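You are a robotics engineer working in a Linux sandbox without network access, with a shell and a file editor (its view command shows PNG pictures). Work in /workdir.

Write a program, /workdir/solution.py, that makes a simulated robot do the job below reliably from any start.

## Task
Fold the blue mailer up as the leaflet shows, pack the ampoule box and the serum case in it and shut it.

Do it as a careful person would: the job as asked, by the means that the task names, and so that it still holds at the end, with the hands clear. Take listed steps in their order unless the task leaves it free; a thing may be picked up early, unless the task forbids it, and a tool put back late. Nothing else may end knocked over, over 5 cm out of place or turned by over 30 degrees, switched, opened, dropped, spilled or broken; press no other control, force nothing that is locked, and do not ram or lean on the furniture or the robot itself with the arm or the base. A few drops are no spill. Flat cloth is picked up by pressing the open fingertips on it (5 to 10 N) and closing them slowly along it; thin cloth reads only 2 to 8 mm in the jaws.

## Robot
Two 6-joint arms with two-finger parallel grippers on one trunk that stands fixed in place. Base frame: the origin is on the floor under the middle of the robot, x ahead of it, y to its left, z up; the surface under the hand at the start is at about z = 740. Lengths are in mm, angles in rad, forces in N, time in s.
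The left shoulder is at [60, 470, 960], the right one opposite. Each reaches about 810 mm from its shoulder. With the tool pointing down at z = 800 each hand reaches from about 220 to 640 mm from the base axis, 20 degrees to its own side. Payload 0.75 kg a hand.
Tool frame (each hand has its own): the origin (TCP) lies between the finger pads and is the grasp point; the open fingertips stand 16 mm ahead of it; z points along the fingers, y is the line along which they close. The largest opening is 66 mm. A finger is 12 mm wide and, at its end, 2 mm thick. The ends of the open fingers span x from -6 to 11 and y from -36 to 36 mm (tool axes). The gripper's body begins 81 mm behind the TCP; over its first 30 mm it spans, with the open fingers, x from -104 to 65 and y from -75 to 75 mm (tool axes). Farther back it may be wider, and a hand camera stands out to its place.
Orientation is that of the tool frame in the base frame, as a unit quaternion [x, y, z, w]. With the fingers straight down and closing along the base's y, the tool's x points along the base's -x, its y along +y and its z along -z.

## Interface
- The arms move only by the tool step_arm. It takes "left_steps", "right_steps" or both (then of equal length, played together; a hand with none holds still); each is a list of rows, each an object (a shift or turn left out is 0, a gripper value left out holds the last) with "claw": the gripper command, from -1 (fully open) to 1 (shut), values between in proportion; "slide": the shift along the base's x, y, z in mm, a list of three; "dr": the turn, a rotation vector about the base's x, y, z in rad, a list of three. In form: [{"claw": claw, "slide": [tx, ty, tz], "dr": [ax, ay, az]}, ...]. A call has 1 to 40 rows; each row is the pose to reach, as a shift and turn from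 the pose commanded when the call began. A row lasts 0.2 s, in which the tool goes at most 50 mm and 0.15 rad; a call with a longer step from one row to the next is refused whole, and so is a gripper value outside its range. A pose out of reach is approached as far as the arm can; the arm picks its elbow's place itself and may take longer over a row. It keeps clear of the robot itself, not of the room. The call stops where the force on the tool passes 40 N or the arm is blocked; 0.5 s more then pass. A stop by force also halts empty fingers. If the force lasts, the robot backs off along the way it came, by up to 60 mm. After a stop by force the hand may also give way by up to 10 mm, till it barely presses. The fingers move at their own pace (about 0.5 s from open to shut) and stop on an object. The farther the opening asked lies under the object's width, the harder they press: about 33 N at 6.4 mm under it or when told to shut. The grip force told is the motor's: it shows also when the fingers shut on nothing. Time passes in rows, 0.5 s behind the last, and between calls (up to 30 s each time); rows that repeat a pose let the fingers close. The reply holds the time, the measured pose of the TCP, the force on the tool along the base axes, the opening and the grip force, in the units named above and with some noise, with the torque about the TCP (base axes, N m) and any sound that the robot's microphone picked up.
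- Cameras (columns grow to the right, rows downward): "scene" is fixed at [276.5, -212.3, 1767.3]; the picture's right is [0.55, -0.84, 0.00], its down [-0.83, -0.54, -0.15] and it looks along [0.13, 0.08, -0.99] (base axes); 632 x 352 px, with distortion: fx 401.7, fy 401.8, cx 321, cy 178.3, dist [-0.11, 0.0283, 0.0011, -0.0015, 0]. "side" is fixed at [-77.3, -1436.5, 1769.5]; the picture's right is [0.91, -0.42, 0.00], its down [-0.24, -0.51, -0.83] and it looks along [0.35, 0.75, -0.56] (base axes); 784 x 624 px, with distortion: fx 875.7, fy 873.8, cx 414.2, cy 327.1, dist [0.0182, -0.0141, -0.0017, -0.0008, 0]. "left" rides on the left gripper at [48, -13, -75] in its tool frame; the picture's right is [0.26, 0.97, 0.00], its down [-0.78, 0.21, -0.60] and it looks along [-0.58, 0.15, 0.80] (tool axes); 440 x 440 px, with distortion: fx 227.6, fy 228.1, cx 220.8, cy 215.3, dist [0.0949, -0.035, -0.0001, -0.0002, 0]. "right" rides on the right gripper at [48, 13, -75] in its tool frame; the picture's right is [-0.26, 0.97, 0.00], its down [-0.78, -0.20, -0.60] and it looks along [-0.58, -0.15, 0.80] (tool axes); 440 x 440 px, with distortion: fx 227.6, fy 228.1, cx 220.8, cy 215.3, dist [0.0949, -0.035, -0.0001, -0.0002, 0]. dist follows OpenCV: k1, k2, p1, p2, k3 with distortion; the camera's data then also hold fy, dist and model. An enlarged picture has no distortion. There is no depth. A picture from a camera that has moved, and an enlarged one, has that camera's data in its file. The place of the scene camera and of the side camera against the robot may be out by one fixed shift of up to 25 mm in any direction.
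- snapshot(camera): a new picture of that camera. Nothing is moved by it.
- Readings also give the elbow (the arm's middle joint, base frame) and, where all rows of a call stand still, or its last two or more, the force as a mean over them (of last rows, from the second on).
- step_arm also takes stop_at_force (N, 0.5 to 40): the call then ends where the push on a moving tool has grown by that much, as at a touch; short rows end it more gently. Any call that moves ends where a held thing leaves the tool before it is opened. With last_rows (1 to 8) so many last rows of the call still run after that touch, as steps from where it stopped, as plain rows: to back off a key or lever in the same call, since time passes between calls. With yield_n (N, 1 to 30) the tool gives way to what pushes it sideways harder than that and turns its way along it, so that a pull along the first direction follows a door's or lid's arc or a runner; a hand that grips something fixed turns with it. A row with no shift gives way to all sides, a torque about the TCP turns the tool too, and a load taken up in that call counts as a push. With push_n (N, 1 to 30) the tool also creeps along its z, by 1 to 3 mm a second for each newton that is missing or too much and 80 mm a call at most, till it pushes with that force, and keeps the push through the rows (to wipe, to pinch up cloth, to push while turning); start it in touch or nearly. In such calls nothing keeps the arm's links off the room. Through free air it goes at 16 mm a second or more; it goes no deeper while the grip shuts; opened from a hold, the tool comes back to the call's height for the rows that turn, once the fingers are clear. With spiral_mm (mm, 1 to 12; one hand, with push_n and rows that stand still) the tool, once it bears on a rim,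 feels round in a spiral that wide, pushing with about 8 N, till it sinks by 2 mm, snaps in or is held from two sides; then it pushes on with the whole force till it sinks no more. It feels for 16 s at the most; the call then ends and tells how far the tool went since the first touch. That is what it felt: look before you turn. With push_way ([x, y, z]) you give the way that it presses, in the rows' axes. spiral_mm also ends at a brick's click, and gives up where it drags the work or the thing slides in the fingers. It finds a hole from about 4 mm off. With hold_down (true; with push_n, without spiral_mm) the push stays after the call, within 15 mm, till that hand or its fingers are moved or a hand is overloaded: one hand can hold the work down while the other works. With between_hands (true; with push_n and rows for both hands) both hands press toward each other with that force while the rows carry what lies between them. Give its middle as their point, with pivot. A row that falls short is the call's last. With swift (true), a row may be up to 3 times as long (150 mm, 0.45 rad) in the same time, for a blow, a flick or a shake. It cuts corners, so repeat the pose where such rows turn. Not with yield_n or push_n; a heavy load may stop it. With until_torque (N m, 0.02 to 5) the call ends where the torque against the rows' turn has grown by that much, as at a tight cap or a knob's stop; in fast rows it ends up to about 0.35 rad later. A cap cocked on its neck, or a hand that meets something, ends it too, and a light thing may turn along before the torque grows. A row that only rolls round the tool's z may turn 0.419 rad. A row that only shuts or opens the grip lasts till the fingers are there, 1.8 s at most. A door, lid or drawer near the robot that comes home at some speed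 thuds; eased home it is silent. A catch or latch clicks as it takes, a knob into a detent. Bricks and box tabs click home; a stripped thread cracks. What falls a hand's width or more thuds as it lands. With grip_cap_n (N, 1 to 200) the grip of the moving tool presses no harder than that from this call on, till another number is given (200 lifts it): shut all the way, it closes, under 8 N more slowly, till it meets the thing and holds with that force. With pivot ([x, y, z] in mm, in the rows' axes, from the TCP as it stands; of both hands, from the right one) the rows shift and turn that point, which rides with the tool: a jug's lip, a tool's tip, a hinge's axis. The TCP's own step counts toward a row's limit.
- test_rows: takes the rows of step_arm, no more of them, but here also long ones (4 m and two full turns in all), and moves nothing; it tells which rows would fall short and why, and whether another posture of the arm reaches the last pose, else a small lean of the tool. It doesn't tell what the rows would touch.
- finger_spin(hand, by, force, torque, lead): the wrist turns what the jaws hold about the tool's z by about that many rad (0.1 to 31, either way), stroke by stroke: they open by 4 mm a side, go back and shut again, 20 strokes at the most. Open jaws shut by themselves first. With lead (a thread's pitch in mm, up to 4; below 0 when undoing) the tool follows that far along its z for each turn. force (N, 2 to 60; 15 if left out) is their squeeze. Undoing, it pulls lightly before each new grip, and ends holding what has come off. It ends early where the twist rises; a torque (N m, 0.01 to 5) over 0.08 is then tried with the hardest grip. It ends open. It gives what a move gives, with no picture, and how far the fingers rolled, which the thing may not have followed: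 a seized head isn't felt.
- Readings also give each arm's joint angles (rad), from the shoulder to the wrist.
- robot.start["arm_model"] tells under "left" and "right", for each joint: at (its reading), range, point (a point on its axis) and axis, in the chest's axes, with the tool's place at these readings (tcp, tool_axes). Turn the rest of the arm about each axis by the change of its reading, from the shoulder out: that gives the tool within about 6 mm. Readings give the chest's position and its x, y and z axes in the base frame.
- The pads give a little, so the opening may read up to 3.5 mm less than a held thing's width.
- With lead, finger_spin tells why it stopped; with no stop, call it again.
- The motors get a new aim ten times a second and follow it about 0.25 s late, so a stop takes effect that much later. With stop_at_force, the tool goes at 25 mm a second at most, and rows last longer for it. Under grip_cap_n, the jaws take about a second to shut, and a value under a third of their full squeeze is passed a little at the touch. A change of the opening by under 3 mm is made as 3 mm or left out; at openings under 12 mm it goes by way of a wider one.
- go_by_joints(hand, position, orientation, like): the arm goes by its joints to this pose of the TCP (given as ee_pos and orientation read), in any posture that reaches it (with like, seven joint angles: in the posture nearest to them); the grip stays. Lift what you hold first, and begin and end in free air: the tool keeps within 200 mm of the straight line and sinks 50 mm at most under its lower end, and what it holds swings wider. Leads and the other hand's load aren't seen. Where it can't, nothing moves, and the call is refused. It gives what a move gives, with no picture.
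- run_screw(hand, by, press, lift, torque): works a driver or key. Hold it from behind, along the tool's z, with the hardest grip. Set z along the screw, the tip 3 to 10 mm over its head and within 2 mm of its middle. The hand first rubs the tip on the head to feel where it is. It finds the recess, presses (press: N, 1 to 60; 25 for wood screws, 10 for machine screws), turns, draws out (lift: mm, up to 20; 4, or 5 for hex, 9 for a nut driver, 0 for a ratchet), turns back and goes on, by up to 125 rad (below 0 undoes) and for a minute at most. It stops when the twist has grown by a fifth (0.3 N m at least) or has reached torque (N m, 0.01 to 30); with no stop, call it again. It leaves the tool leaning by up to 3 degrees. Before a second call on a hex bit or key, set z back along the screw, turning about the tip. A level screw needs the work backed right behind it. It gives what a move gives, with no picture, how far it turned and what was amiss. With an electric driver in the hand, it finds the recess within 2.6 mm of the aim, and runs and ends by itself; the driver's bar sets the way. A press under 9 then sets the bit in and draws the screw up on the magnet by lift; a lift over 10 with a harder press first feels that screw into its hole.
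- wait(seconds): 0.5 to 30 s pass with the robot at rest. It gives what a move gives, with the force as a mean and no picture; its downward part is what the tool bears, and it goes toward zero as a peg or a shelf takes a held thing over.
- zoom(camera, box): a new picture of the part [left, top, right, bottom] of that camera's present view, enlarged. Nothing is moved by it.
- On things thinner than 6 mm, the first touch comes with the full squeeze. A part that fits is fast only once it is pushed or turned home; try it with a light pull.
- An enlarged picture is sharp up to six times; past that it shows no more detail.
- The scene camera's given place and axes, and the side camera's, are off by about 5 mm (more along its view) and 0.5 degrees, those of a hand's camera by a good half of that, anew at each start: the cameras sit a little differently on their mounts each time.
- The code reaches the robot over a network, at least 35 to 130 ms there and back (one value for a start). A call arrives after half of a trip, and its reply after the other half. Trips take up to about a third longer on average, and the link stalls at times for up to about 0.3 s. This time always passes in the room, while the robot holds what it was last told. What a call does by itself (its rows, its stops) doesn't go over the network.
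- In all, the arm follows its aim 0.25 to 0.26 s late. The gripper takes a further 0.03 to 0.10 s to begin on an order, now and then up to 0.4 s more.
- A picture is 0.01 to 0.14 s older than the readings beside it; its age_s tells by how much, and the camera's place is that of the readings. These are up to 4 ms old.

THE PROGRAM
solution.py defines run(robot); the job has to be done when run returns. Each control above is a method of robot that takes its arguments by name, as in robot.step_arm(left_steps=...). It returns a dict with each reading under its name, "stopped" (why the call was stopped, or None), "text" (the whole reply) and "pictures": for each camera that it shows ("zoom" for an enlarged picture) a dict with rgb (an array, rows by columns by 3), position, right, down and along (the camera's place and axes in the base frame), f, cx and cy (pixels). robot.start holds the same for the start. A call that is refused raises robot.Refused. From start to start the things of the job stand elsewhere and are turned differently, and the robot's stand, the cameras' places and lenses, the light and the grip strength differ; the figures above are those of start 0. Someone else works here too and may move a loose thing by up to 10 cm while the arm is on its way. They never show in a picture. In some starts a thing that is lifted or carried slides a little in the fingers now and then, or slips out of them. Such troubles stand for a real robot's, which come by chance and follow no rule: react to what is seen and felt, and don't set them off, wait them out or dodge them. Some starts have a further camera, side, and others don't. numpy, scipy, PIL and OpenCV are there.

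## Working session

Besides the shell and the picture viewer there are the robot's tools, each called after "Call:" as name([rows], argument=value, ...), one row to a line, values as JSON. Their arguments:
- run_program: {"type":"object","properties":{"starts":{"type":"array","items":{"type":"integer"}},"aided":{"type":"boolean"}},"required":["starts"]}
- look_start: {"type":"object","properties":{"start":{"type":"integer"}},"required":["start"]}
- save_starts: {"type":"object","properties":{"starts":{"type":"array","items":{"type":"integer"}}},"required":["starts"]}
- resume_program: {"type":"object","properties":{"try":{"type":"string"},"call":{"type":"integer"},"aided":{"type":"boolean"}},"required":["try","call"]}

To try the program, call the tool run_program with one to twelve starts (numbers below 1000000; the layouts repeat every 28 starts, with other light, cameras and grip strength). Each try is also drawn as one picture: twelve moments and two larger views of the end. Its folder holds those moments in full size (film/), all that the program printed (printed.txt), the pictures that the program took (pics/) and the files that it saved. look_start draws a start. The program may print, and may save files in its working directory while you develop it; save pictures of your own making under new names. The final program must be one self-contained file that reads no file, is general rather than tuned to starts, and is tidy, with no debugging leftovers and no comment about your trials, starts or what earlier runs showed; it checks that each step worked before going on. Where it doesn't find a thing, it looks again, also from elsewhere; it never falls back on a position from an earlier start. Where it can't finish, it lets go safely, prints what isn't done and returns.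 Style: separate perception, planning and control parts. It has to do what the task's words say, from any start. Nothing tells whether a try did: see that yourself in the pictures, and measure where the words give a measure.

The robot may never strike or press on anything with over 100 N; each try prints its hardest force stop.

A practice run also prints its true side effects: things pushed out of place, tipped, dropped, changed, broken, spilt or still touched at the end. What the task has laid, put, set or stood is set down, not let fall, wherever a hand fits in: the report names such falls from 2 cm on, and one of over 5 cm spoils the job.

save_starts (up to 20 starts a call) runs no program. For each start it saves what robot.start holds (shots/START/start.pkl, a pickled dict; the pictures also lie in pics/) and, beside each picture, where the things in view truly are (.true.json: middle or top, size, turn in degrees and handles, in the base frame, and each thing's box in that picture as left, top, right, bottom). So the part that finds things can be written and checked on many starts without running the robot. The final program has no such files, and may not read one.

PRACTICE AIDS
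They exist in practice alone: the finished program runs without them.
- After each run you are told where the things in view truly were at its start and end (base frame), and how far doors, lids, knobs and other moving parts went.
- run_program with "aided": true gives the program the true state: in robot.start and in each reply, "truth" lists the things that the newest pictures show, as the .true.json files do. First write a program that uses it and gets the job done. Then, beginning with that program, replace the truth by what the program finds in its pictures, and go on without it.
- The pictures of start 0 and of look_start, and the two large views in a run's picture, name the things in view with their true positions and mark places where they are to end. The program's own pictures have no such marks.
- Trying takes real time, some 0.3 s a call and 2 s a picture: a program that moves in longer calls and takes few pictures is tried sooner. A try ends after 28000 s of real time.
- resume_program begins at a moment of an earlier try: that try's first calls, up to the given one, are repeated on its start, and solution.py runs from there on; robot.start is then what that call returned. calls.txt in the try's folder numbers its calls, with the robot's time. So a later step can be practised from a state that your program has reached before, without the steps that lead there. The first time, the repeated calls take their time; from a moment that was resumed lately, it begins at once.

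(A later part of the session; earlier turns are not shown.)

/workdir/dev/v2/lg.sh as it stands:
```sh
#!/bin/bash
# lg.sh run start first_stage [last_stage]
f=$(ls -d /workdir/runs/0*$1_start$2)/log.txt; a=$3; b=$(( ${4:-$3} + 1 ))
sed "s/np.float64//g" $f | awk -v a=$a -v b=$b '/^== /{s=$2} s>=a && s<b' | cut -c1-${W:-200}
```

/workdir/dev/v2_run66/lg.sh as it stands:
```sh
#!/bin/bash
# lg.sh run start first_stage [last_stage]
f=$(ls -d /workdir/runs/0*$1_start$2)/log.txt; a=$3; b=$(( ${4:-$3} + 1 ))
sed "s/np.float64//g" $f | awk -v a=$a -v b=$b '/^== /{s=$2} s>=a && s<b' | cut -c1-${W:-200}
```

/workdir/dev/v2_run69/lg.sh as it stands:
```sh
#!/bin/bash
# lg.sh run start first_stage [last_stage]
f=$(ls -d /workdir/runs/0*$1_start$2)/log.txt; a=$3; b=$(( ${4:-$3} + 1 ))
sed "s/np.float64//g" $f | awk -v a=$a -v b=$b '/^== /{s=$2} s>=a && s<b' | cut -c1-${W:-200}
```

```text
truly, parts that move: blue mailer left wall top turns from 90 (shut) to 0 (open) degrees: 0 at the start, -1.2 to 99.3 on the way, 94.8 at the end; blue mailer left inner wall turns from 90 (shut) to 0 (open) degrees: 0 at the start, 0 to 111.6 on the way, 84.3 at the end; blue mailer left outer wall turns from 90 (shut) to 0 (open) degrees: -0 at the start, -1.6 to 90.4 on the way, 89.5 at the end; blue mailer left back ear turns from 90 (shut) to 0 (open) degrees: 0 at the start, -0.7 to 159 on the way, 89.5 at the end; blue mailer left front ear turns from 90 (shut) to 0 (open) degrees: -0 at the start, -5.1 to 147.2 on the way, 89.5 at the end; blue mailer left lid wing turns from 90 (shut) to 0 (open) degrees: 0 at the start, -1.6 to 172 on the way, 90.7 at the end; blue mailer back wall turns from 90 (shut) to 0 (open) degrees: -0 at the start, -0 to 91.3 on the way, 91.2 at the end; blue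 mailer lid turns from 90 (shut) to 0 (open) degrees: -0 at the start, -3 to 91.1 on the way, 91.1 at the end
 734 look r v4 sh 0.83 0.52~0.7 0.59~0.5 at 380 -49 -95 err 1.5 -1.7 -0.6 lid=87/91 tuck=88/88 *RW=90/102
The mailer is folded, packed and shut.
 734 WITHDRAW it did not come out right
end call 737 t 1588 cpu 148

start 31: the program ran to its end; ended at 1569 s after 687 calls; force stops 0; side effects: none; picture: runs/073_start31/film.png
truly, at the start (base frame, mm): blue mailer middle [347.0, -172.0, 741.0], turned -93.0 degrees; ampoule box middle [290.0, 148.0, 749.0], turned -17.0 degrees; blue mailer inside top [351.0, -172.0, 743.0], turned -93.0 degrees; serum case middle [419.0, -503.0, 749.0], turned -91.0 degrees; blue mailer left front ear middle [265.0, -51.0, 741.0], turned to -0.0 degrees (shut 90.0, open 0.0); blue mailer left wall top middle [356.0, -15.0, 741.0], turned to 0.0 degrees (shut 90.0, open 0.0); blue mailer left inner wall middle [357.0, 19.0, 741.0], turned to 0.0 degrees (shut 90.0, open 0.0); blue mailer left outer wall middle [354.0, -48.0, 741.0], turned to -0.0 degrees (shut 90.0, open 0.0); blue mailer left back ear middle [441.0, -61.0, 741.0], turned to 0.0 degrees (shut 90.0, open 0.0); blue mailer front wall middle [258.0, -167.0, 741.0], turned to 0.0 degrees (shut 90.0, open 0.0); blue mailer right inner wall middle [337.0, -363.0, 741.0], turned to 0.0 degrees (shut 90.0, open 0.0); blue mailer right wall top middle [339.0, -330.0, 741.0], turned to 0.0 degrees (shut 90.0, open 0.0); blue mailer back wall middle [437.0, -177.0, 741.0], turned to -0.0 degrees (shut 90.0, open 0.0); blue mailer right outer wall middle [340.0, -296.0, 741.0], turned to -0.0 degrees (shut 90.0, open 0.0); blue mailer right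 back ear middle [429.0, -293.0, 741.0], turned to 0.0 degrees (shut 90.0, open 0.0); blue mailer left lid wing middle [531.0, -77.0, 741.0], turned to 0.0 degrees (shut 90.0, open 0.0)
truly, at the end (base frame, mm): blue mailer middle [378.0, -64.0, 741.0], turned -92.0 degrees; ampoule box middle [385.0, -20.0, 752.0], turned 173.0 degrees; blue mailer inside top [382.0, -64.0, 743.0], turned -92.0 degrees; serum case middle [380.0, -86.0, 752.0], turned 178.0 degrees; scrap tray middle [360.0, 410.0, 755.0], turned -90.0 degrees; element middle [310.0, 555.0, 762.0], turned -90.0 degrees; clogged element middle [460.0, 560.0, 762.0], turned -90.0 degrees; blue mailer right wall top middle [375.0, -154.0, 802.0], turned to 94.3 degrees (shut 90.0, open 0.0); blue mailer right outer wall middle [375.0, -158.0, 772.0], turned to 89.6 degrees (shut 90.0, open 0.0); blue mailer right front ear middle [342.0, -153.0, 771.0], turned to 89.5 degrees (shut 90.0, open 0.0); blue mailer right inner wall middle [375.0, -150.0, 772.0], turned to 85.0 degrees (shut 90.0, open 0.0); blue mailer right lid wing middle [376.0, -142.0, 778.0], turned to 100.8 degrees (shut 90.0, open 0.0); blue mailer right back ear middle [407.0, -155.0, 770.0], turned to 89.5 degrees (shut 90.0, open 0.0); blue mailer lid middle [378.0, -64.0, 800.0], turned to 91.1 degrees (shut 90.0, open 0.0); blue mailer front wall middle [318.0, -62.0, 772.0], turned to 89.2 degrees (shut 90.0, open 0.0); blue mailer tuck flap middle [321.0, -62.0, 771.0], turned to 88.4 degrees (shut 90.0, open 0.0)
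truly, parts that move: blue mailer left front ear turns from 90 (shut) to 0 (open) degrees: -0 at the start, -0.5 to 149.1 on the way, 89.5 at the end; blue mailer left wall top turns from 90 (shut) to 0 (open) degrees: 0 at the start, 0 to 99.5 on the way, 93.9 at the end; blue mailer left inner wall turns from 90 (shut) to 0 (open) degrees: 0 at the start, 0 to 109 on the way, 85.2 at the end; blue mailer left outer wall turns from 90 (shut) to 0 (open) degrees: -0 at the start, -2.1 to 90.4 on the way, 89.7 at the end; blue mailer left back ear turns from 90 (shut) to 0 (open) degrees: 0 at the start, -1 to 147.5 on the way, 89.5 at the end; blue mailer front wall turns from 90 (shut) to 0 (open) degrees: 0 at the start, 0 to 134.2 on the way, 89.2 at the end; blue mailer right inner wall turns from 90 (shut) to 0 (open) degrees: 0 at the start, 0 to 110.2 on the way, 85 at the end; blue mailer right wall top turns from 90 (shut) to 0 (open) degrees: 0 at the start, 0 to 98.6 on the way, 94.3 at the end
 684 look r v4 sh 0.97 0.91~0.4 0.98~0.3 at 381 -64 -92 err 3.2 0.1 0.3 lid=87/91 tuck=88/88 *RW=90/101
The mailer is folded, packed and shut.
 684 WITHDRAW it did not come out right
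end call 687 t 1569 cpu 192

start 32: the program ran to its end; ended at 1717 s after 773 calls; force stops 1, the hardest at 40 N; side effects: none; picture: runs/073_start32/film.png
truly, at the start (base frame, mm): blue mailer middle [302.0, -129.0, 741.0], turned -106.0 degrees; ampoule box middle [429.0, 147.0, 749.0], turned -157.0 degrees; blue mailer inside top [306.0, -131.0, 743.0], turned -106.0 degrees; serum case middle [283.0, -424.0, 749.0], turned 45.0 degrees; blue mailer left front ear middle [249.0, 7.0, 741.0], turned to -0.0 degrees (shut 90.0, open 0.0); blue mailer left outer wall middle [336.0, -10.0, 741.0], turned to -0.0 degrees (shut 90.0, open 0.0); blue mailer left wall top middle [346.0, 22.0, 741.0], turned to 0.0 degrees (shut 90.0, open 0.0); blue mailer left inner wall middle [355.0, 54.0, 741.0], turned to 0.0 degrees (shut 90.0, open 0.0); blue mailer left back ear middle [419.0, -42.0, 741.0], turned to 0.0 degrees (shut 90.0, open 0.0); blue mailer front wall middle [216.0, -105.0, 741.0], turned to 0.0 degrees (shut 90.0, open 0.0); blue mailer back wall middle [388.0, -154.0, 741.0], turned to -0.0 degrees (shut 90.0, open 0.0); blue mailer left lid wing middle [502.0, -79.0, 741.0], turned to 0.0 degrees (shut 90.0, open 0.0); blue mailer right front ear middle [185.0, -217.0, 741.0], turned to -0.0 degrees (shut 90.0, open 0.0); blue mailer lid middle [472.0, -179.0, 741.0], turned to -0.0 degrees (shut 90.0, open 0.0); blue mailer right outer wall middle [267.0, -249.0, 741.0], turned to -0.0 degrees (shut 90.0, open 0.0); blue mailer right back ear middle [354.0, -266.0, 741.0], turned to 0.0 degrees (shut 90.0, open 0.0)
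truly, at the end (base frame, mm): blue mailer middle [398.0, -65.0, 741.0], turned -91.0 degrees; ampoule box middle [403.0, -22.0, 752.0], turned 179.0 degrees; blue mailer inside top [402.0, -65.0, 743.0], turned -91.0 degrees; serum case middle [404.0, -97.0, 752.0], turned -180.0 degrees; scrap tray middle [360.0, 410.0, 755.0], turned -90.0 degrees; element middle [310.0, 555.0, 762.0], turned -90.0 degrees; clogged element middle [460.0, 560.0, 762.0], turned -90.0 degrees; blue mailer right wall top middle [396.0, -156.0, 802.0], turned to 94.0 degrees (shut 90.0, open 0.0); blue mailer right front ear middle [363.0, -155.0, 771.0], turned to 89.5 degrees (shut 90.0, open 0.0); blue mailer right outer wall middle [396.0, -159.0, 772.0], turned to 89.6 degrees (shut 90.0, open 0.0); blue mailer right inner wall middle [396.0, -152.0, 772.0], turned to 85.3 degrees (shut 90.0, open 0.0); blue mailer right lid wing middle [397.0, -146.0, 778.0], turned to 92.9 degrees (shut 90.0, open 0.0); blue mailer right back ear middle [429.0, -156.0, 770.0], turned to 89.5 degrees (shut 90.0, open 0.0); blue mailer lid middle [399.0, -65.0, 800.0], turned to 91.5 degrees (shut 90.0, open 0.0); blue mailer front wall middle [339.0, -64.0, 772.0], turned to 89.6 degrees (shut 90.0, open 0.0); blue mailer tuck flap middle [342.0, -64.0, 771.0], turned to 88.1 degrees (shut 90.0, open 0.0)
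truly, parts that move: blue mailer left front ear turns from 90 (shut) to 0 (open) degrees: -0 at the start, -0.3 to 146.5 on the way, 89.5 at the end; blue mailer left outer wall turns from 90 (shut) to 0 (open) degrees: -0 at the start, -2.4 to 90.4 on the way, 89.6 at the end; blue mailer left wall top turns from 90 (shut) to 0 (open) degrees: 0 at the start, -0.1 to 99.4 on the way, 93.8 at the end; blue mailer left inner wall turns from 90 (shut) to 0 (open) degrees: 0 at the start, 0 to 107.6 on the way, 85.3 at the end; blue mailer left back ear turns from 90 (shut) to 0 (open) degrees: 0 at the start, -0.5 to 147.8 on the way, 89.5 at the end; blue mailer front wall turns from 90 (shut) to 0 (open) degrees: 0 at the start, 0 to 131.7 on the way, 89.6 at the end; blue mailer back wall turns from 90 (shut) to 0 (open) degrees: -0 at the start, -0 to 91.3 on the way, 90.9 at the end; blue mailer left lid wing turns from 90 (shut) to 0 (open) degrees: 0 at the start, -0.6 to 172 on the way, 90.8 at the end
 770 look r v4 sh 0.87 0.59~0.5 0.51~3.0 at 398 -62 -90 err 0.4 2.9 0.8 lid=86/92 tuck=120/88
The mailer is folded, packed and shut.
 770 WITHDRAW stopped in row 5 (right hand): the force on the tool passed its limit at 40 N (the reading
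end call 773 t 1717 cpu 171

start 33: the program ran to its end; ended at 1480 s after 698 calls; force stops 0; side effects: none; picture: runs/073_start33/film.png
truly, at the start (base frame, mm): blue mailer middle [320.0, -214.0, 741.0], turned -108.0 degrees; ampoule box middle [419.0, 75.0, 749.0], turned -22.0 degrees; blue mailer inside top [324.0, -215.0, 743.0], turned -108.0 degrees; serum case middle [373.0, -468.0, 749.0], turned 77.0 degrees; blue mailer left front ear middle [272.0, -77.0, 741.0], turned to -0.0 degrees (shut 90.0, open 0.0); blue mailer left wall top middle [368.0, -64.0, 741.0], turned to 0.0 degrees (shut 90.0, open 0.0); blue mailer left inner wall middle [379.0, -32.0, 741.0], turned to 0.0 degrees (shut 90.0, open 0.0); blue mailer left outer wall middle [358.0, -96.0, 741.0], turned to -0.0 degrees (shut 90.0, open 0.0); blue mailer front wall middle [235.0, -187.0, 741.0], turned to 0.0 degrees (shut 90.0, open 0.0); blue mailer left back ear middle [440.0, -130.0, 741.0], turned to 0.0 degrees (shut 90.0, open 0.0); blue mailer right inner wall middle [262.0, -396.0, 741.0], turned to 0.0 degrees (shut 90.0, open 0.0); blue mailer right wall top middle [272.0, -365.0, 741.0], turned to 0.0 degrees (shut 90.0, open 0.0); blue mailer right outer wall middle [283.0, -332.0, 741.0], turned to -0.0 degrees (shut 90.0, open 0.0); blue mailer back wall middle [406.0, -242.0, 741.0], turned to -0.0 degrees (shut 90.0, open 0.0); blue mailer right back ear middle [369.0, -352.0, 741.0], turned to 0.0 degrees (shut 90.0, open 0.0); blue mailer right front ear middle [201.0, -298.0, 741.0], turned to -0.0 degrees (shut 90.0, open 0.0)
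truly, at the end (base frame, mm): blue mailer middle [374.0, -56.0, 741.0], turned -95.0 degrees; ampoule box middle [384.0, -17.0, 752.0], turned -10.0 degrees; blue mailer inside top [378.0, -57.0, 743.0], turned -95.0 degrees; serum case middle [378.0, -81.0, 752.0], turned -6.0 degrees; element middle [260.0, 505.0, 762.0], turned -90.0 degrees; scrap tray middle [310.0, 360.0, 755.0], turned -90.0 degrees; clogged element middle [410.0, 510.0, 762.0], turned -90.0 degrees; blue mailer right wall top middle [365.0, -146.0, 802.0], turned to 92.8 degrees (shut 90.0, open 0.0); blue mailer right outer wall middle [365.0, -150.0, 772.0], turned to 89.6 degrees (shut 90.0, open 0.0); blue mailer right front ear middle [332.0, -143.0, 771.0], turned to 89.5 degrees (shut 90.0, open 0.0); blue mailer right inner wall middle [366.0, -142.0, 772.0], turned to 86.5 degrees (shut 90.0, open 0.0); blue mailer right lid wing middle [366.0, -138.0, 778.0], turned to 90.6 degrees (shut 90.0, open 0.0); blue mailer right back ear middle [397.0, -149.0, 770.0], turned to 89.5 degrees (shut 90.0, open 0.0); demister leaflet middle [659.0, 580.0, 873.0], turned -90.0 degrees; blue mailer lid middle [374.0, -56.0, 800.0], turned to 91.1 degrees (shut 90.0, open 0.0)
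truly, parts that move: blue mailer left front ear turns from 90 (shut) to 0 (open) degrees: -0 at the start, -0 to 148.3 on the way, 89.5 at the end; blue mailer left wall top turns from 90 (shut) to 0 (open) degrees: 0 at the start, 0 to 99.5 on the way, 93.9 at the end; blue mailer left inner wall turns from 90 (shut) to 0 (open) degrees: 0 at the start, 0 to 109.1 on the way, 85.6 at the end; blue mailer left outer wall turns from 90 (shut) to 0 (open) degrees: -0 at the start, -1.6 to 90.4 on the way, 89.6 at the end; blue mailer front wall turns from 90 (shut) to 0 (open) degrees: 0 at the start, 0 to 131.7 on the way, 89.2 at the end; blue mailer left back ear turns from 90 (shut) to 0 (open) degrees: 0 at the start, -0.9 to 149.8 on the way, 89.5 at the end; blue mailer right inner wall turns from 90 (shut) to 0 (open) degrees: 0 at the start, 0 to 110.7 on the way, 86.5 at the end; blue mailer right wall top turns from 90 (shut) to 0 (open) degrees: 0 at the start, 0 to 99.4 on the way, 92.8 at the end
 695 look r v2 sh 0.85 0.74~0.7 0.72~0.6 at 377 -54 -95 err 3.2 1.6 -0.2 lid=84/91 tuck=90/88
The mailer is folded, packed and shut.
 695 WITHDRAW it did not come out right
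end call 698 t 1480 cpu 135

start 34: the program ran to its end; ended at 1737 s after 801 calls; force stops 5, the hardest at 44 N; side effects: none; picture: runs/073_start34/film.png
truly, at the start (base frame, mm): blue mailer middle [376.0, -97.0, 741.0], turned -110.0 degrees; ampoule box middle [589.0, 214.0, 749.0], turned 48.0 degrees; blue mailer inside top [380.0, -98.0, 743.0], turned -110.0 degrees; serum case middle [449.0, -469.0, 749.0], turned -168.0 degrees; element middle [360.0, 605.0, 762.0], turned -90.0 degrees; clogged element middle [510.0, 610.0, 762.0], turned -90.0 degrees; scrap tray middle [410.0, 460.0, 755.0], turned -90.0 degrees; blue mailer right lid wing middle [510.0, -255.0, 741.0], turned to 0.0 degrees (shut 90.0, open 0.0); blue mailer right back ear middle [421.0, -236.0, 741.0], turned to 0.0 degrees (shut 90.0, open 0.0); blue mailer right inner wall middle [312.0, -277.0, 741.0], turned to 0.0 degrees (shut 90.0, open 0.0); blue mailer right wall top middle [324.0, -246.0, 741.0], turned to 0.0 degrees (shut 90.0, open 0.0); filter dome middle [550.0, 900.0, 790.0], turned -90.0 degrees; blue mailer right outer wall middle [335.0, -214.0, 741.0], turned to -0.0 degrees (shut 90.0, open 0.0); clamp plate middle [440.0, 920.0, 747.0], turned -90.0 degrees; blue mailer lid middle [544.0, -156.0, 741.0], turned to -0.0 degrees (shut 90.0, open 0.0); blue mailer back wall middle [461.0, -127.0, 741.0], turned to -0.0 degrees (shut 90.0, open 0.0)
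truly, at the end (base frame, mm): blue mailer middle [389.0, -54.0, 741.0], turned -94.0 degrees; ampoule box middle [396.0, -12.0, 752.0], turned -7.0 degrees; blue mailer inside top [393.0, -55.0, 743.0], turned -94.0 degrees; serum case middle [388.0, -79.0, 752.0], turned -4.0 degrees; scrap tray middle [410.0, 460.0, 755.0], turned -90.0 degrees; element middle [360.0, 605.0, 762.0], turned -90.0 degrees; blue mailer right wall top middle [383.0, -144.0, 802.0], turned to 93.6 degrees (shut 90.0, open 0.0); clogged element middle [510.0, 610.0, 762.0], turned -90.0 degrees; blue mailer right outer wall middle [382.0, -148.0, 772.0], turned to 89.6 degrees (shut 90.0, open 0.0); blue mailer right front ear middle [350.0, -142.0, 771.0], turned to 89.5 degrees (shut 90.0, open 0.0); blue mailer right inner wall middle [383.0, -141.0, 772.0], turned to 85.7 degrees (shut 90.0, open 0.0); blue mailer right lid wing middle [384.0, -136.0, 778.0], turned to 90.7 degrees (shut 90.0, open 0.0); blue mailer right back ear middle [415.0, -146.0, 770.0], turned to 89.5 degrees (shut 90.0, open 0.0); blue mailer lid middle [389.0, -54.0, 800.0], turned to 91.4 degrees (shut 90.0, open 0.0); blue mailer front wall middle [329.0, -51.0, 772.0], turned to 89.5 degrees (shut 90.0, open 0.0); blue mailer tuck flap middle [332.0, -51.0, 771.0], turned to 88.1 degrees (shut 90.0, open 0.0)
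truly, parts that move: blue mailer right lid wing turns from 90 (shut) to 0 (open) degrees: 0 at the start, -5.5 to 172 on the way, 90.7 at the end; blue mailer right back ear turns from 90 (shut) to 0 (open) degrees: 0 at the start, -1.4 to 144.3 on the way, 89.5 at the end; blue mailer right inner wall turns from 90 (shut) to 0 (open) degrees: 0 at the start, 0 to 111.5 on the way, 85.7 at the end; blue mailer right wall top turns from 90 (shut) to 0 (open) degrees: 0 at the start, 0 to 98.9 on the way, 93.6 at the end; blue mailer right outer wall turns from 90 (shut) to 0 (open) degrees: -0 at the start, -0.1 to 102.3 on the way, 89.6 at the end; blue mailer lid turns from 90 (shut) to 0 (open) degrees: -0 at the start, -3 to 91.5 on the way, 91.4 at the end; blue mailer back wall turns from 90 (shut) to 0 (open) degrees: -0 at the start, -0 to 91.3 on the way, 90.9 at the end; blue mailer tuck flap turns from 90 (shut) to 0 (open) degrees: -0 at the start, -0.2 to 103.1 on the way, 88.1 at the end
 798 look r v2 sh 0.97 0.92~0.6 0.92~0.4 at 389 -57 -94 err 0.1 -2.9 -0.0 lid=85/91 tuck=90/88
The mailer is folded, packed and shut.
 798 WITHDRAW it did not come out right
end call 801 t 1737 cpu 144

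start 35: the program ran to its end; ended at 1578 s after 739 calls; force stops 0; side effects: none; picture: runs/073_start35/film.png
truly, at the start (base frame, mm): blue mailer middle [385.0, -115.0, 741.0], turned -121.0 degrees; ampoule box middle [299.0, 147.0, 749.0], turned 164.0 degrees; blue mailer inside top [389.0, -117.0, 743.0], turned -121.0 degrees; serum case middle [404.0, -445.0, 749.0], turned -10.0 degrees; blue mailer right back ear middle [402.0, -260.0, 741.0], turned to 0.0 degrees (shut 90.0, open 0.0); blue mailer right lid wing middle [485.0, -296.0, 741.0], turned to 0.0 degrees (shut 90.0, open 0.0); blue mailer right inner wall middle [287.0, -279.0, 741.0], turned to 0.0 degrees (shut 90.0, open 0.0); blue mailer right wall top middle [305.0, -251.0, 741.0], turned to 0.0 degrees (shut 90.0, open 0.0); blue mailer right outer wall middle [322.0, -221.0, 741.0], turned to -0.0 degrees (shut 90.0, open 0.0); blue mailer left front ear middle [369.0, 30.0, 741.0], turned to -0.0 degrees (shut 90.0, open 0.0); blue mailer front wall middle [309.0, -69.0, 741.0], turned to 0.0 degrees (shut 90.0, open 0.0); blue mailer lid middle [538.0, -206.0, 741.0], turned to -0.0 degrees (shut 90.0, open 0.0); blue mailer back wall middle [462.0, -161.0, 741.0], turned to -0.0 degrees (shut 90.0, open 0.0); blue mailer left outer wall middle [449.0, -8.0, 741.0], turned to -0.0 degrees (shut 90.0, open 0.0); blue mailer tuck flap middle [610.0, -249.0, 741.0], turned to -0.0 degrees (shut 90.0, open 0.0); blue mailer left wall top middle [466.0, 21.0, 741.0], turned to 0.0 degrees (shut 90.0, open 0.0)
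truly, at the end (base frame, mm): blue mailer middle [375.0, -61.0, 741.0], turned -91.0 degrees; ampoule box middle [382.0, -20.0, 752.0], turned -6.0 degrees; blue mailer inside top [379.0, -61.0, 743.0], turned -91.0 degrees; serum case middle [378.0, -86.0, 752.0], turned 179.0 degrees; scrap tray middle [360.0, 410.0, 755.0], turned -90.0 degrees; element middle [310.0, 555.0, 762.0], turned -90.0 degrees; clogged element middle [460.0, 560.0, 762.0], turned -90.0 degrees; blue mailer right wall top middle [374.0, -151.0, 802.0], turned to 93.8 degrees (shut 90.0, open 0.0); blue mailer right outer wall middle [374.0, -155.0, 772.0], turned to 89.6 degrees (shut 90.0, open 0.0); blue mailer right front ear middle [341.0, -151.0, 771.0], turned to 89.5 degrees (shut 90.0, open 0.0); blue mailer right inner wall middle [374.0, -147.0, 772.0], turned to 85.5 degrees (shut 90.0, open 0.0); blue mailer right lid wing middle [374.0, -143.0, 778.0], turned to 90.8 degrees (shut 90.0, open 0.0); blue mailer right back ear middle [406.0, -152.0, 770.0], turned to 89.5 degrees (shut 90.0, open 0.0); blue mailer lid middle [375.0, -61.0, 800.0], turned to 91.1 degrees (shut 90.0, open 0.0); blue mailer front wall middle [316.0, -60.0, 772.0], turned to 89.2 degrees (shut 90.0, open 0.0); blue mailer tuck flap middle [319.0, -60.0, 771.0], turned to 88.5 degrees (shut 90.0, open 0.0)
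truly, parts that move: blue mailer right back ear turns from 90 (shut) to 0 (open) degrees: 0 at the start, -1 to 143.5 on the way, 89.5 at the end; blue mailer right lid wing turns from 90 (shut) to 0 (open) degrees: 0 at the start, -5.3 to 172 on the way, 90.8 at the end; blue mailer right inner wall turns from 90 (shut) to 0 (open) degrees: 0 at the start, -0.1 to 108.9 on the way, 85.5 at the end; blue mailer right wall top turns from 90 (shut) to 0 (open) degrees: 0 at the start, -0.2 to 99.2 on the way, 93.8 at the end; blue mailer right outer wall turns from 90 (shut) to 0 (open) degrees: -0 at the start, -0.1 to 101.4 on the way, 89.6 at the end; blue mailer left front ear turns from 90 (shut) to 0 (open) degrees: -0 at the start, -0.4 to 146.9 on the way, 89.5 at the end; blue mailer front wall turns from 90 (shut) to 0 (open) degrees: 0 at the start, 0 to 132.5 on the way, 89.2 at the end; blue mailer lid turns from 90 (shut) to 0 (open) degrees: -0 at the start, -3.4 to 91.1 on the way, 91.1 at the end
 736 look r v4 sh 0.92 0.48~0.4 0.92~0.3 at 382 -56 -90 err 7.0 5.0 0.7 lid=89/91 tuck=87/88
The mailer is folded, packed and shut.
 736 WITHDRAW it did not come out right
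end call 739 t 1578 cpu 149

start 38: the program ran to its end; ended at 1472 s after 674 calls; force stops 0; side effects: none; picture: runs/073_start38/film.png
truly, at the start (base frame, mm): blue mailer middle [352.0, -152.0, 741.0], turned -123.0 degrees; ampoule box middle [391.0, 184.0, 749.0], turned -124.0 degrees; blue mailer inside top [355.0, -155.0, 743.0], turned -123.0 degrees; serum case middle [310.0, -488.0, 749.0], turned -152.0 degrees; blue mailer left front ear middle [340.0, -7.0, 741.0], turned to -0.0 degrees (shut 90.0, open 0.0); blue mailer front wall middle [277.0, -104.0, 741.0], turned to 0.0 degrees (shut 90.0, open 0.0); blue mailer right lid wing middle [446.0, -337.0, 741.0], turned to 0.0 degrees (shut 90.0, open 0.0); blue mailer right back ear middle [364.0, -298.0, 741.0], turned to 0.0 degrees (shut 90.0, open 0.0); blue mailer left outer wall middle [419.0, -48.0, 741.0], turned to -0.0 degrees (shut 90.0, open 0.0); blue mailer left wall top middle [437.0, -19.0, 741.0], turned to 0.0 degrees (shut 90.0, open 0.0); blue mailer left inner wall middle [455.0, 9.0, 741.0], turned to 0.0 degrees (shut 90.0, open 0.0); blue mailer right front ear middle [215.0, -203.0, 741.0], turned to -0.0 degrees (shut 90.0, open 0.0); blue mailer lid middle [502.0, -248.0, 741.0], turned to -0.0 degrees (shut 90.0, open 0.0); blue mailer right inner wall middle [249.0, -314.0, 741.0], turned to 0.0 degrees (shut 90.0, open 0.0); blue mailer right wall top middle [267.0, -285.0, 741.0], turned to 0.0 degrees (shut 90.0, open 0.0); blue mailer right outer wall middle [285.0, -257.0, 741.0], turned to -0.0 degrees (shut 90.0, open 0.0)
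truly, at the end (base frame, mm): blue mailer middle [372.0, -59.0, 741.0], turned -90.0 degrees; ampoule box middle [380.0, -23.0, 752.0], turned 178.0 degrees; blue mailer inside top [376.0, -59.0, 743.0], turned -90.0 degrees; serum case middle [373.0, -92.0, 752.0], turned 0.0 degrees; element middle [260.0, 505.0, 762.0], turned -90.0 degrees; scrap tray middle [310.0, 360.0, 755.0], turned -90.0 degrees; clogged element middle [410.0, 510.0, 762.0], turned -90.0 degrees; blue mailer right wall top middle [371.0, -149.0, 802.0], turned to 94.0 degrees (shut 90.0, open 0.0); blue mailer right outer wall middle [371.0, -152.0, 772.0], turned to 89.6 degrees (shut 90.0, open 0.0); blue mailer right front ear middle [338.0, -149.0, 771.0], turned to 89.5 degrees (shut 90.0, open 0.0); blue mailer right lid wing middle [372.0, -141.0, 778.0], turned to 90.4 degrees (shut 90.0, open 0.0); blue mailer right inner wall middle [371.0, -145.0, 772.0], turned to 85.3 degrees (shut 90.0, open 0.0); blue mailer right back ear middle [403.0, -149.0, 770.0], turned to 89.5 degrees (shut 90.0, open 0.0); demister leaflet middle [659.0, 580.0, 873.0], turned -90.0 degrees; blue mailer lid middle [372.0, -59.0, 800.0], turned to 91.1 degrees (shut 90.0, open 0.0); blue mailer front wall middle [312.0, -59.0, 772.0], turned to 89.2 degrees (shut 90.0, open 0.0)
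truly, parts that move: blue mailer left front ear turns from 90 (shut) to 0 (open) degrees: -0 at the start, -0.3 to 146.9 on the way, 89.5 at the end; blue mailer front wall turns from 90 (shut) to 0 (open) degrees: 0 at the start, 0 to 132.1 on the way, 89.2 at the end; blue mailer right lid wing turns from 90 (shut) to 0 (open) degrees: 0 at the start, -5.7 to 172 on the way, 90.4 at the end; blue mailer right back ear turns from 90 (shut) to 0 (open) degrees: 0 at the start, -0.9 to 140.4 on the way, 89.5 at the end; blue mailer left outer wall turns from 90 (shut) to 0 (open) degrees: -0 at the start, -1.5 to 90.4 on the way, 89.6 at the end; blue mailer left wall top turns from 90 (shut) to 0 (open) degrees: 0 at the start, -0.5 to 99.5 on the way, 94.2 at the end; blue mailer left inner wall turns from 90 (shut) to 0 (open) degrees: 0 at the start, 0 to 109 on the way, 85.1 at the end; blue mailer right front ear turns from 90 (shut) to 0 (open) degrees: -0 at the start, -0.1 to 143.8 on the way, 89.5 at the end
 671 look r v3 sh 0.94 0.94~1.0 0.94~0.9 at 379 -56 -90 err 6.5 2.5 -0.2 lid=86/91 tuck=90/88
The mailer is folded, packed and shut.
 671 WITHDRAW it did not come out right
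end call 674 t 1472 cpu 140

start 39: the program ran to its end; ended at 2029 s after 883 calls; force stops 2, the hardest at 40 N; side effects: none; picture: runs/073_start39/film.png
truly, at the start (base frame, mm): blue mailer middle [295.0, -108.0, 741.0], turned -109.0 degrees; ampoule box middle [254.0, 234.0, 749.0], turned 105.0 degrees; blue mailer inside top [299.0, -109.0, 743.0], turned -109.0 degrees; serum case middle [324.0, -427.0, 749.0], turned 139.0 degrees; blue mailer left front ear middle [251.0, 31.0, 741.0], turned to -0.0 degrees (shut 90.0, open 0.0); blue mailer left outer wall middle [337.0, 9.0, 741.0], turned to -0.0 degrees (shut 90.0, open 0.0); blue mailer left wall top middle [348.0, 41.0, 741.0], turned to 0.0 degrees (shut 90.0, open 0.0); blue mailer left inner wall middle [359.0, 72.0, 741.0], turned to 0.0 degrees (shut 90.0, open 0.0); blue mailer front wall middle [211.0, -78.0, 741.0], turned to 0.0 degrees (shut 90.0, open 0.0); blue mailer left back ear middle [417.0, -28.0, 741.0], turned to 0.0 degrees (shut 90.0, open 0.0); blue mailer back wall middle [380.0, -138.0, 741.0], turned to -0.0 degrees (shut 90.0, open 0.0); blue mailer right front ear middle [174.0, -188.0, 741.0], turned to -0.0 degrees (shut 90.0, open 0.0); blue mailer left lid wing middle [498.0, -69.0, 741.0], turned to 0.0 degrees (shut 90.0, open 0.0); blue mailer right outer wall middle [254.0, -225.0, 741.0], turned to -0.0 degrees (shut 90.0, open 0.0); blue mailer lid middle [463.0, -167.0, 741.0], turned to -0.0 degrees (shut 90.0, open 0.0); blue mailer right back ear middle [340.0, -247.0, 741.0], turned to 0.0 degrees (shut 90.0, open 0.0)
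truly, at the end (base frame, mm): blue mailer middle [371.0, -50.0, 741.0], turned -72.0 degrees; ampoule box middle [551.0, 244.0, 749.0], turned 45.0 degrees; blue mailer inside top [375.0, -49.0, 743.0], turned -72.0 degrees; serum case middle [324.0, -427.0, 749.0], turned 139.0 degrees; scrap tray middle [310.0, 460.0, 755.0], turned -90.0 degrees; element middle [260.0, 605.0, 762.0], turned -90.0 degrees; clogged element middle [410.0, 610.0, 762.0], turned -90.0 degrees; blue mailer right lid wing middle [463.0, -130.0, 861.0], turned to -1.7 degrees (shut 90.0, open 0.0); blue mailer right wall top middle [398.0, -136.0, 802.0], turned to 93.3 degrees (shut 90.0, open 0.0); blue mailer right front ear middle [366.0, -146.0, 771.0], turned to 89.5 degrees (shut 90.0, open 0.0); blue mailer right outer wall middle [399.0, -139.0, 772.0], turned to 89.5 degrees (shut 90.0, open 0.0); blue mailer right inner wall middle [397.0, -132.0, 772.0], turned to 86.0 degrees (shut 90.0, open 0.0); blue mailer left lid wing middle [399.0, 69.0, 861.0], turned to 0.1 degrees (shut 90.0, open 0.0); blue mailer right back ear middle [430.0, -126.0, 771.0], turned to 89.5 degrees (shut 90.0, open 0.0); blue mailer left wall top middle [332.0, 75.0, 792.0], turned to 51.6 degrees (shut 90.0, open 0.0); blue mailer tuck flap middle [434.0, -30.0, 944.0], turned to -0.1 degrees (shut 90.0, open 0.0)
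truly, parts that move: blue mailer left front ear turns from 90 (shut) to 0 (open) degrees: -0 at the start, -0.4 to 149.7 on the way, 85.6 at the end; blue mailer left outer wall turns from 90 (shut) to 0 (open) degrees: -0 at the start, -2.3 to 90.4 on the way, 88.7 at the end; blue mailer left wall top turns from 90 (shut) to 0 (open) degrees: 0 at the start, -0.4 to 99.5 on the way, 51.6 at the end; blue mailer left inner wall turns from 90 (shut) to 0 (open) degrees: 0 at the start, 0 to 116.1 on the way, 65.8 at the end; blue mailer front wall turns from 90 (shut) to 0 (open) degrees: 0 at the start, 0 to 131.2 on the way, 88.4 at the end; blue mailer left back ear turns from 90 (shut) to 0 (open) degrees: 0 at the start, -0.7 to 150 on the way, 89.4 at the end; blue mailer back wall turns from 90 (shut) to 0 (open) degrees: -0 at the start, -0 to 88.7 on the way, 88.3 at the end; blue mailer right front ear turns from 90 (shut) to 0 (open) degrees: -0 at the start, -0 to 142.6 on the way, 89.5 at the end
e commanded pose is now the measured one.
Not done: folding the left wall; packing the ampoule box; packing the serum case; folding the lid's flaps; shutting the lid.
 878 WITHDRAW stopped in row 12 (right hand): the force on the tool passed its limit at 40 N (the readin
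end call 883 t 2029 cpu 218

start 40: the program ran to its end; ended at 1570 s after 702 calls; force stops 0; side effects: none; picture: runs/073_start40/film.png
truly, at the start (base frame, mm): blue mailer middle [369.0, -140.0, 741.0], turned -109.0 degrees; ampoule box middle [396.0, 194.0, 749.0], turned -37.0 degrees; blue mailer inside top [373.0, -141.0, 743.0], turned -109.0 degrees; serum case middle [448.0, -485.0, 749.0], turned 6.0 degrees; blue mailer left front ear middle [325.0, -1.0, 741.0], turned to -0.0 degrees (shut 90.0, open 0.0); blue mailer left outer wall middle [410.0, -23.0, 741.0], turned to -0.0 degrees (shut 90.0, open 0.0); blue mailer left wall top middle [422.0, 9.0, 741.0], turned to 0.0 degrees (shut 90.0, open 0.0); blue mailer right back ear middle [414.0, -279.0, 741.0], turned to 0.0 degrees (shut 90.0, open 0.0); blue mailer front wall middle [285.0, -110.0, 741.0], turned to 0.0 degrees (shut 90.0, open 0.0); blue mailer left inner wall middle [433.0, 40.0, 741.0], turned to 0.0 degrees (shut 90.0, open 0.0); blue mailer right lid wing middle [502.0, -298.0, 741.0], turned to 0.0 degrees (shut 90.0, open 0.0); blue mailer right inner wall middle [305.0, -320.0, 741.0], turned to 0.0 degrees (shut 90.0, open 0.0); blue mailer right wall top middle [316.0, -289.0, 741.0], turned to 0.0 degrees (shut 90.0, open 0.0); blue mailer right outer wall middle [328.0, -257.0, 741.0], turned to -0.0 degrees (shut 90.0, open 0.0); blue mailer back wall middle [454.0, -170.0, 741.0], turned to -0.0 degrees (shut 90.0, open 0.0); blue mailer lid middle [536.0, -199.0, 741.0], turned to -0.0 degrees (shut 90.0, open 0.0)
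truly, at the end (base frame, mm): blue mailer middle [377.0, -67.0, 741.0], turned -91.0 degrees; ampoule box middle [384.0, -21.0, 752.0], turned 174.0 degrees; blue mailer inside top [381.0, -67.0, 743.0], turned -91.0 degrees; serum case middle [381.0, -87.0, 752.0], turned 179.0 degrees; scrap tray middle [360.0, 410.0, 755.0], turned -90.0 degrees; element middle [310.0, 555.0, 762.0], turned -90.0 degrees; clogged element middle [460.0, 560.0, 762.0], turned -90.0 degrees; blue mailer right wall top middle [375.0, -157.0, 802.0], turned to 93.3 degrees (shut 90.0, open 0.0); blue mailer right outer wall middle [375.0, -160.0, 772.0], turned to 89.6 degrees (shut 90.0, open 0.0); blue mailer right front ear middle [342.0, -156.0, 771.0], turned to 89.5 degrees (shut 90.0, open 0.0); blue mailer right lid wing middle [376.0, -148.0, 778.0], turned to 90.7 degrees (shut 90.0, open 0.0); blue mailer right inner wall middle [375.0, -153.0, 772.0], turned to 86.0 degrees (shut 90.0, open 0.0); blue mailer right back ear middle [408.0, -157.0, 770.0], turned to 89.5 degrees (shut 90.0, open 0.0); blue mailer lid middle [377.0, -67.0, 800.0], turned to 91.1 degrees (shut 90.0, open 0.0); blue mailer front wall middle [317.0, -66.0, 772.0], turned to 89.2 degrees (shut 90.0, open 0.0); blue mailer tuck flap middle [320.0, -66.0, 771.0], turned to 88.4 degrees (shut 90.0, open 0.0)
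truly, parts that move: blue mailer left front ear turns from 90 (shut) to 0 (open) degrees: -0 at the start, -0.2 to 145.1 on the way, 89.5 at the end; blue mailer left outer wall turns from 90 (shut) to 0 (open) degrees: -0 at the start, -2.3 to 90.4 on the way, 89.8 at the end; blue mailer left wall top turns from 90 (shut) to 0 (open) degrees: 0 at the start, 0 to 99.5 on the way, 94.1 at the end; blue mailer right back ear turns from 90 (shut) to 0 (open) degrees: 0 at the start, -1.1 to 144 on the way, 89.5 at the end; blue mailer front wall turns from 90 (shut) to 0 (open) degrees: 0 at the start, 0 to 131.6 on the way, 89.2 at the end; blue mailer left inner wall turns from 90 (shut) to 0 (open) degrees: 0 at the start, 0 to 109.4 on the way, 85.2 at the end; blue mailer right lid wing turns from 90 (shut) to 0 (open) degrees: 0 at the start, -6.2 to 172 on the way, 90.7 at the end; blue mailer right inner wall turns from 90 (shut) to 0 (open) degrees: 0 at the start, 0 to 110 on the way, 86 at the end
 699 look r v2 sh 0.84 0.73~0.6 0.73~0.5 at 380 -63 -91 err 2.6 4.2 0.4 lid=85/91 tuck=91/88
The mailer is folded, packed and shut.
 699 WITHDRAW it did not come out right
end call 702 t 1570 cpu 178

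start 41: the program ran to its end; ended at 2304 s after 970 calls; force stops 12, the hardest at 53 N; side effects: trial box right roll is still touched; picture: runs/073_start41/film.png
truly, at the start (base frame, mm): blue mailer middle [320.0, -132.0, 741.0], turned -72.0 degrees; ampoule box middle [444.0, 123.0, 749.0], turned 30.0 degrees; blue mailer inside top [324.0, -130.0, 743.0], turned -72.0 degrees; serum case middle [308.0, -434.0, 749.0], turned 149.0 degrees; blue mailer left outer wall middle [282.0, -14.0, 741.0], turned to -0.0 degrees (shut 90.0, open 0.0); blue mailer left wall top middle [272.0, 19.0, 741.0], turned to 0.0 degrees (shut 90.0, open 0.0); blue mailer left inner wall middle [261.0, 50.0, 741.0], turned to 0.0 degrees (shut 90.0, open 0.0); blue mailer left back ear middle [368.0, 6.0, 741.0], turned to 0.0 degrees (shut 90.0, open 0.0); blue mailer left front ear middle [200.0, -48.0, 741.0], turned to -0.0 degrees (shut 90.0, open 0.0); blue mailer right inner wall middle [379.0, -314.0, 741.0], turned to 0.0 degrees (shut 90.0, open 0.0); blue mailer right wall top middle [368.0, -282.0, 741.0], turned to 0.0 degrees (shut 90.0, open 0.0); blue mailer back wall middle [405.0, -104.0, 741.0], turned to -0.0 degrees (shut 90.0, open 0.0); blue mailer left lid wing middle [458.0, 23.0, 741.0], turned to 0.0 degrees (shut 90.0, open 0.0); blue mailer front wall middle [235.0, -159.0, 741.0], turned to 0.0 degrees (shut 90.0, open 0.0); blue mailer right outer wall middle [358.0, -250.0, 741.0], turned to -0.0 degrees (shut 90.0, open 0.0); blue mailer right back ear middle [440.0, -215.0, 741.0], turned to 0.0 degrees (shut 90.0, open 0.0)
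truly, at the end (base frame, mm): blue mailer middle [389.0, -59.0, 742.0], turned -92.0 degrees; ampoule box middle [558.0, 245.0, 749.0], turned 45.0 degrees; blue mailer inside top [393.0, -60.0, 743.0], turned -92.0 degrees; serum case middle [308.0, -434.0, 749.0], turned 149.0 degrees; blue mailer right wall top middle [386.0, -149.0, 802.0], turned to 94.4 degrees (shut 90.0, open 0.0); blue mailer right front ear middle [352.0, -148.0, 772.0], turned to 89.6 degrees (shut 90.0, open 0.0); blue mailer right inner wall middle [386.0, -146.0, 772.0], turned to 84.9 degrees (shut 90.0, open 0.0); blue mailer right outer wall middle [386.0, -153.0, 772.0], turned to 90.0 degrees (shut 90.0, open 0.0); blue mailer right back ear middle [420.0, -151.0, 772.0], turned to 89.6 degrees (shut 90.0, open 0.0); blue mailer right lid wing middle [451.0, -166.0, 861.0], turned to -1.8 degrees (shut 90.0, open 0.0); blue mailer front wall middle [329.0, -57.0, 772.0], turned to 87.8 degrees (shut 90.0, open 0.0); blue mailer left wall top middle [392.0, 31.0, 804.0], turned to 70.0 degrees (shut 90.0, open 0.0); blue mailer lid middle [453.0, -62.0, 860.0], turned to -0.8 degrees (shut 90.0, open 0.0); blue mailer back wall middle [449.0, -61.0, 772.0], turned to 87.8 degrees (shut 90.0, open 0.0); blue mailer left lid wing middle [457.0, 43.0, 861.0], turned to -1.1 degrees (shut 90.0, open 0.0); blue mailer left outer wall middle [392.0, 34.0, 772.0], turned to 89.6 degrees (shut 90.0, open 0.0)
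truly, parts that move: blue mailer left outer wall turns from 90 (shut) to 0 (open) degrees: -0 at the start, -2.1 to 90.4 on the way, 89.6 at the end; blue mailer left wall top turns from 90 (shut) to 0 (open) degrees: 0 at the start, 0 to 99.5 on the way, 70 at the end; blue mailer left inner wall turns from 90 (shut) to 0 (open) degrees: 0 at the start, 0 to 112.1 on the way, 106.7 at the end; blue mailer left back ear turns from 90 (shut) to 0 (open) degrees: 0 at the start, -1.1 to 150.3 on the way, 89.5 at the end; blue mailer left front ear turns from 90 (shut) to 0 (open) degrees: -0 at the start, -0.5 to 141.7 on the way, 89.5 at the end; blue mailer right inner wall turns from 90 (shut) to 0 (open) degrees: 0 at the start, 0 to 105.4 on the way, 84.9 at the end; blue mailer right wall top turns from 90 (shut) to 0 (open) degrees: 0 at the start, 0 to 99.6 on the way, 94.4 at the end; blue mailer back wall turns from 90 (shut) to 0 (open) degrees: -0 at the start, -0.1 to 91.3 on the way, 87.8 at the end
 969 look l v4 sh 0.94 0.93~0.5 0.92~0.2 0.97~0.3 0.93~0.7 at 387 -59 -91 err -1.9 0.2 0.6 front=88/88 back=88/88 LW=-1/-1 LO=90/? LI=180/? *RBE=53/90
 969 > left seat (2,)
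OUT OF TIME
end call 971 t 2304 cpu 195
```

```bash
cd /workdir/dev; cp -r v2 v2_run73; cd v2
f(){ W=200 ./lg.sh 73 $1 $2 | sed -E 's/ v[0-9] sh .* at / at /; s/the force on the tool passed its limit//; s/\(the readings[^]]*//' | grep -v -E "roll_side $|WITHDRAW stopped" | cut -c1-150; }; f 41 8 | head -48; echo; f 39 8 | head -40
```

```text
== 8 folding the left wall (call 886, t 2083)
 889 > left holds outer wall
   STOPPED call 892 stopped in row 7 (left hand):  at 40 N ] [-1.3, 0.3, -1.4] ['square', 'g', 'press', 'perform'
 900 look r at 390 -62 -94 err -2.0 2.2 0.1
 901 > left holds outer wall
 905 > right holds wall top
 916 look r at 387 -59 -92 err -2.1 1.3 0.4
 916 > right holds wall top
 923 look l at 387 -61 -91 err -2.5 -0.8 0.6 LO=-0/? LI=16/14
 923 > left raise_side 
 933 look l at 387 -60 -91 err -2.1 0.3 0.6 LO=47/47 LI=45/45 *RBE=36/90 *RO=97/90
 936 look l at 387 -60 -91 err -2.4 0.3 0.5 front=88/88 back=86/88 LW=-1/-1 LO=46/? LI=46/45 *RBE=49/90
 936 > left rolls
 949 look l at 387 -59 -91 err -1.8 -0.0 0.5 front=88/88 back=87/88 LW=-1/-1 LO=90/? LI=180/? *RBE=49/90
 949 > left seat (0,)
 957 look l at 387 -59 -91 err -1.9 0.1 0.5 front=87/88 back=88/88 LW=-1/-1 LO=90/? LI=180/? *RBE=50/90
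 957 > left seat (1,)
 969 look l at 387 -59 -91 err -1.9 0.2 0.6 front=88/88 back=88/88 LW=-1/-1 LO=90/? LI=180/? *RBE=53/90
 969 > left seat (2,)
OUT OF TIME
end call 971 t 2304 cpu 195

== 8 folding the left wall (call 484, t 1076)
 487 > right holds wall top
 494 look l at 379 -54 -91 err 2.4 -1.4 0.2 LO=-1/? LI=14/12 *RFE=24/90 *RO=99/90
 494 > left raise_side 
 504 look l at 380 -55 -91 err 3.1 -1.7 0.3 LO=47/47 LI=45/45 *RFE=42/90 *RO=98/90
 507 look l at 380 -53 -91 err 2.5 0.2 0.2 front=88/88 back=87/87 LW=-1/0 LO=46/? LI=47/45 *RFE=54/90
 507 > left rolls
 520 look l at 380 -52 -91 err 2.8 1.2 0.2 front=87/88 back=87/88 LW=0/0 LO=48/? LI=118/117 *RFE=55/90
 520 > left rolls
 533 look l at 379 -51 -90 err 2.2 0.7 -0.5 front=88/88 back=87/87 LW=-0/0 LO=49/? LI=111/117 *RFE=55/90
 533 > left rolls
 546 look l at 378 -50 -90 err 2.9 0.5 0.3 front=88/88 back=87/88 LW=1/0 LO=47/? LI=118/117 *RFE=56/90 *RO=95/90
 546 > left rolls
 559 look l at 377 -51 -89 err 2.5 0.3 -0.2 front=88/88 back=87/88 LW=0/0 LO=48/? LI=110/117 *RFE=56/90 *RO=95/90
 559 > left rolls
 572 look l at 375 -50 -88 err 2.2 1.1 -0.2 front=88/88 back=87/88 LW=0/0 LO=48/? LI=112/117 *RFE=56/90
 572 > left rolls
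 585 look l at 374 -50 -88 err 3.2 -0.7 0.4 TILT 1 front=88/88 back=87/88 LW=0/0 LO=48/? LI=113/117 *RFE=58/90 *RO=96/90
 585 > left rolls
 598 look l at 372 -49 -86 err 2.5 1.0 -0.3 front=88/88 back=88/88 LW=-0/0 LO=49/? LI=111/117 *RFE=59/90
 598 > left rolls
 611 look l at 372 -48 -86 err 2.7 0.8 0.4 front=88/88 back=87/88 LW=-0/0 LO=50/? LI=110/117 *RFE=59/90
 611 > left rolls
 624 look l at 370 -47 -84 err 2.6 1.6 -0.4 front=88/88 back=87/88 LW=1/0 LO=50/? LI=119/117 *RFE=59/90
 627 > right holds wall top
 637 look r at 370 -55 -84 err 2.0 1.9 -0.1 *RFE=84/90
 637 > right holds wall top
 644 look l at 371 -57 -84 err 3.1 -0.2 -0.1 TILT 1 front=88/88 back=88/88 LW=-1/0 LO=48/? LI=116/117 *RFE=84/90 *RO=96/90
 644 > left rolls
 657 look l at 370 -59 -84 err 2.8 -1.3 0.3 TILT 1 front=88/88 back=88/88 LW=-0/0 LO=49/? LI=96/117 *RFE=84/90 *RO=97/90
 657 > left rolls
 670 look l at 369 -59 -83 err 3.3 -0.3 -0.2 front=88/88 back=88/88 LW=-1/0 LO=49/? LI=111/117 *RFE=84/90 *RO=96/90
 670 > left rolls
 683 look l at 368 -60 -82 err 3.6 -1.0 -0.3 TILT 1 front=88/88 back=88/88 LW=-1/0 LO=49/? LI=110/117 *RFE=84/90 *RO=96/90
 683 > left rolls
 696 look l at 368 -60 -82 err 3.5 -0.2 0.0 front=88/88 back=88/88 LW=-1/0 LO=49/? LI=110/117 *RFE=84/90 *RO=96/90
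 696 > left rolls
 709 look l at 368 -61 -82 err 2.8 -0.0 0.2 front=88/88 back=88/88 LW=-1/0 LO=50/? LI=109/117 *RFE=84/90 *RO=95/90
 709 > left rolls
 722 look l at 367 -62 -81 err 2.8 -0.6 -0.2 front=88/88 back=88/88 LW=-1/0 LO=50/? LI=110/117 *RFE=84/90 *RO=96/90
```

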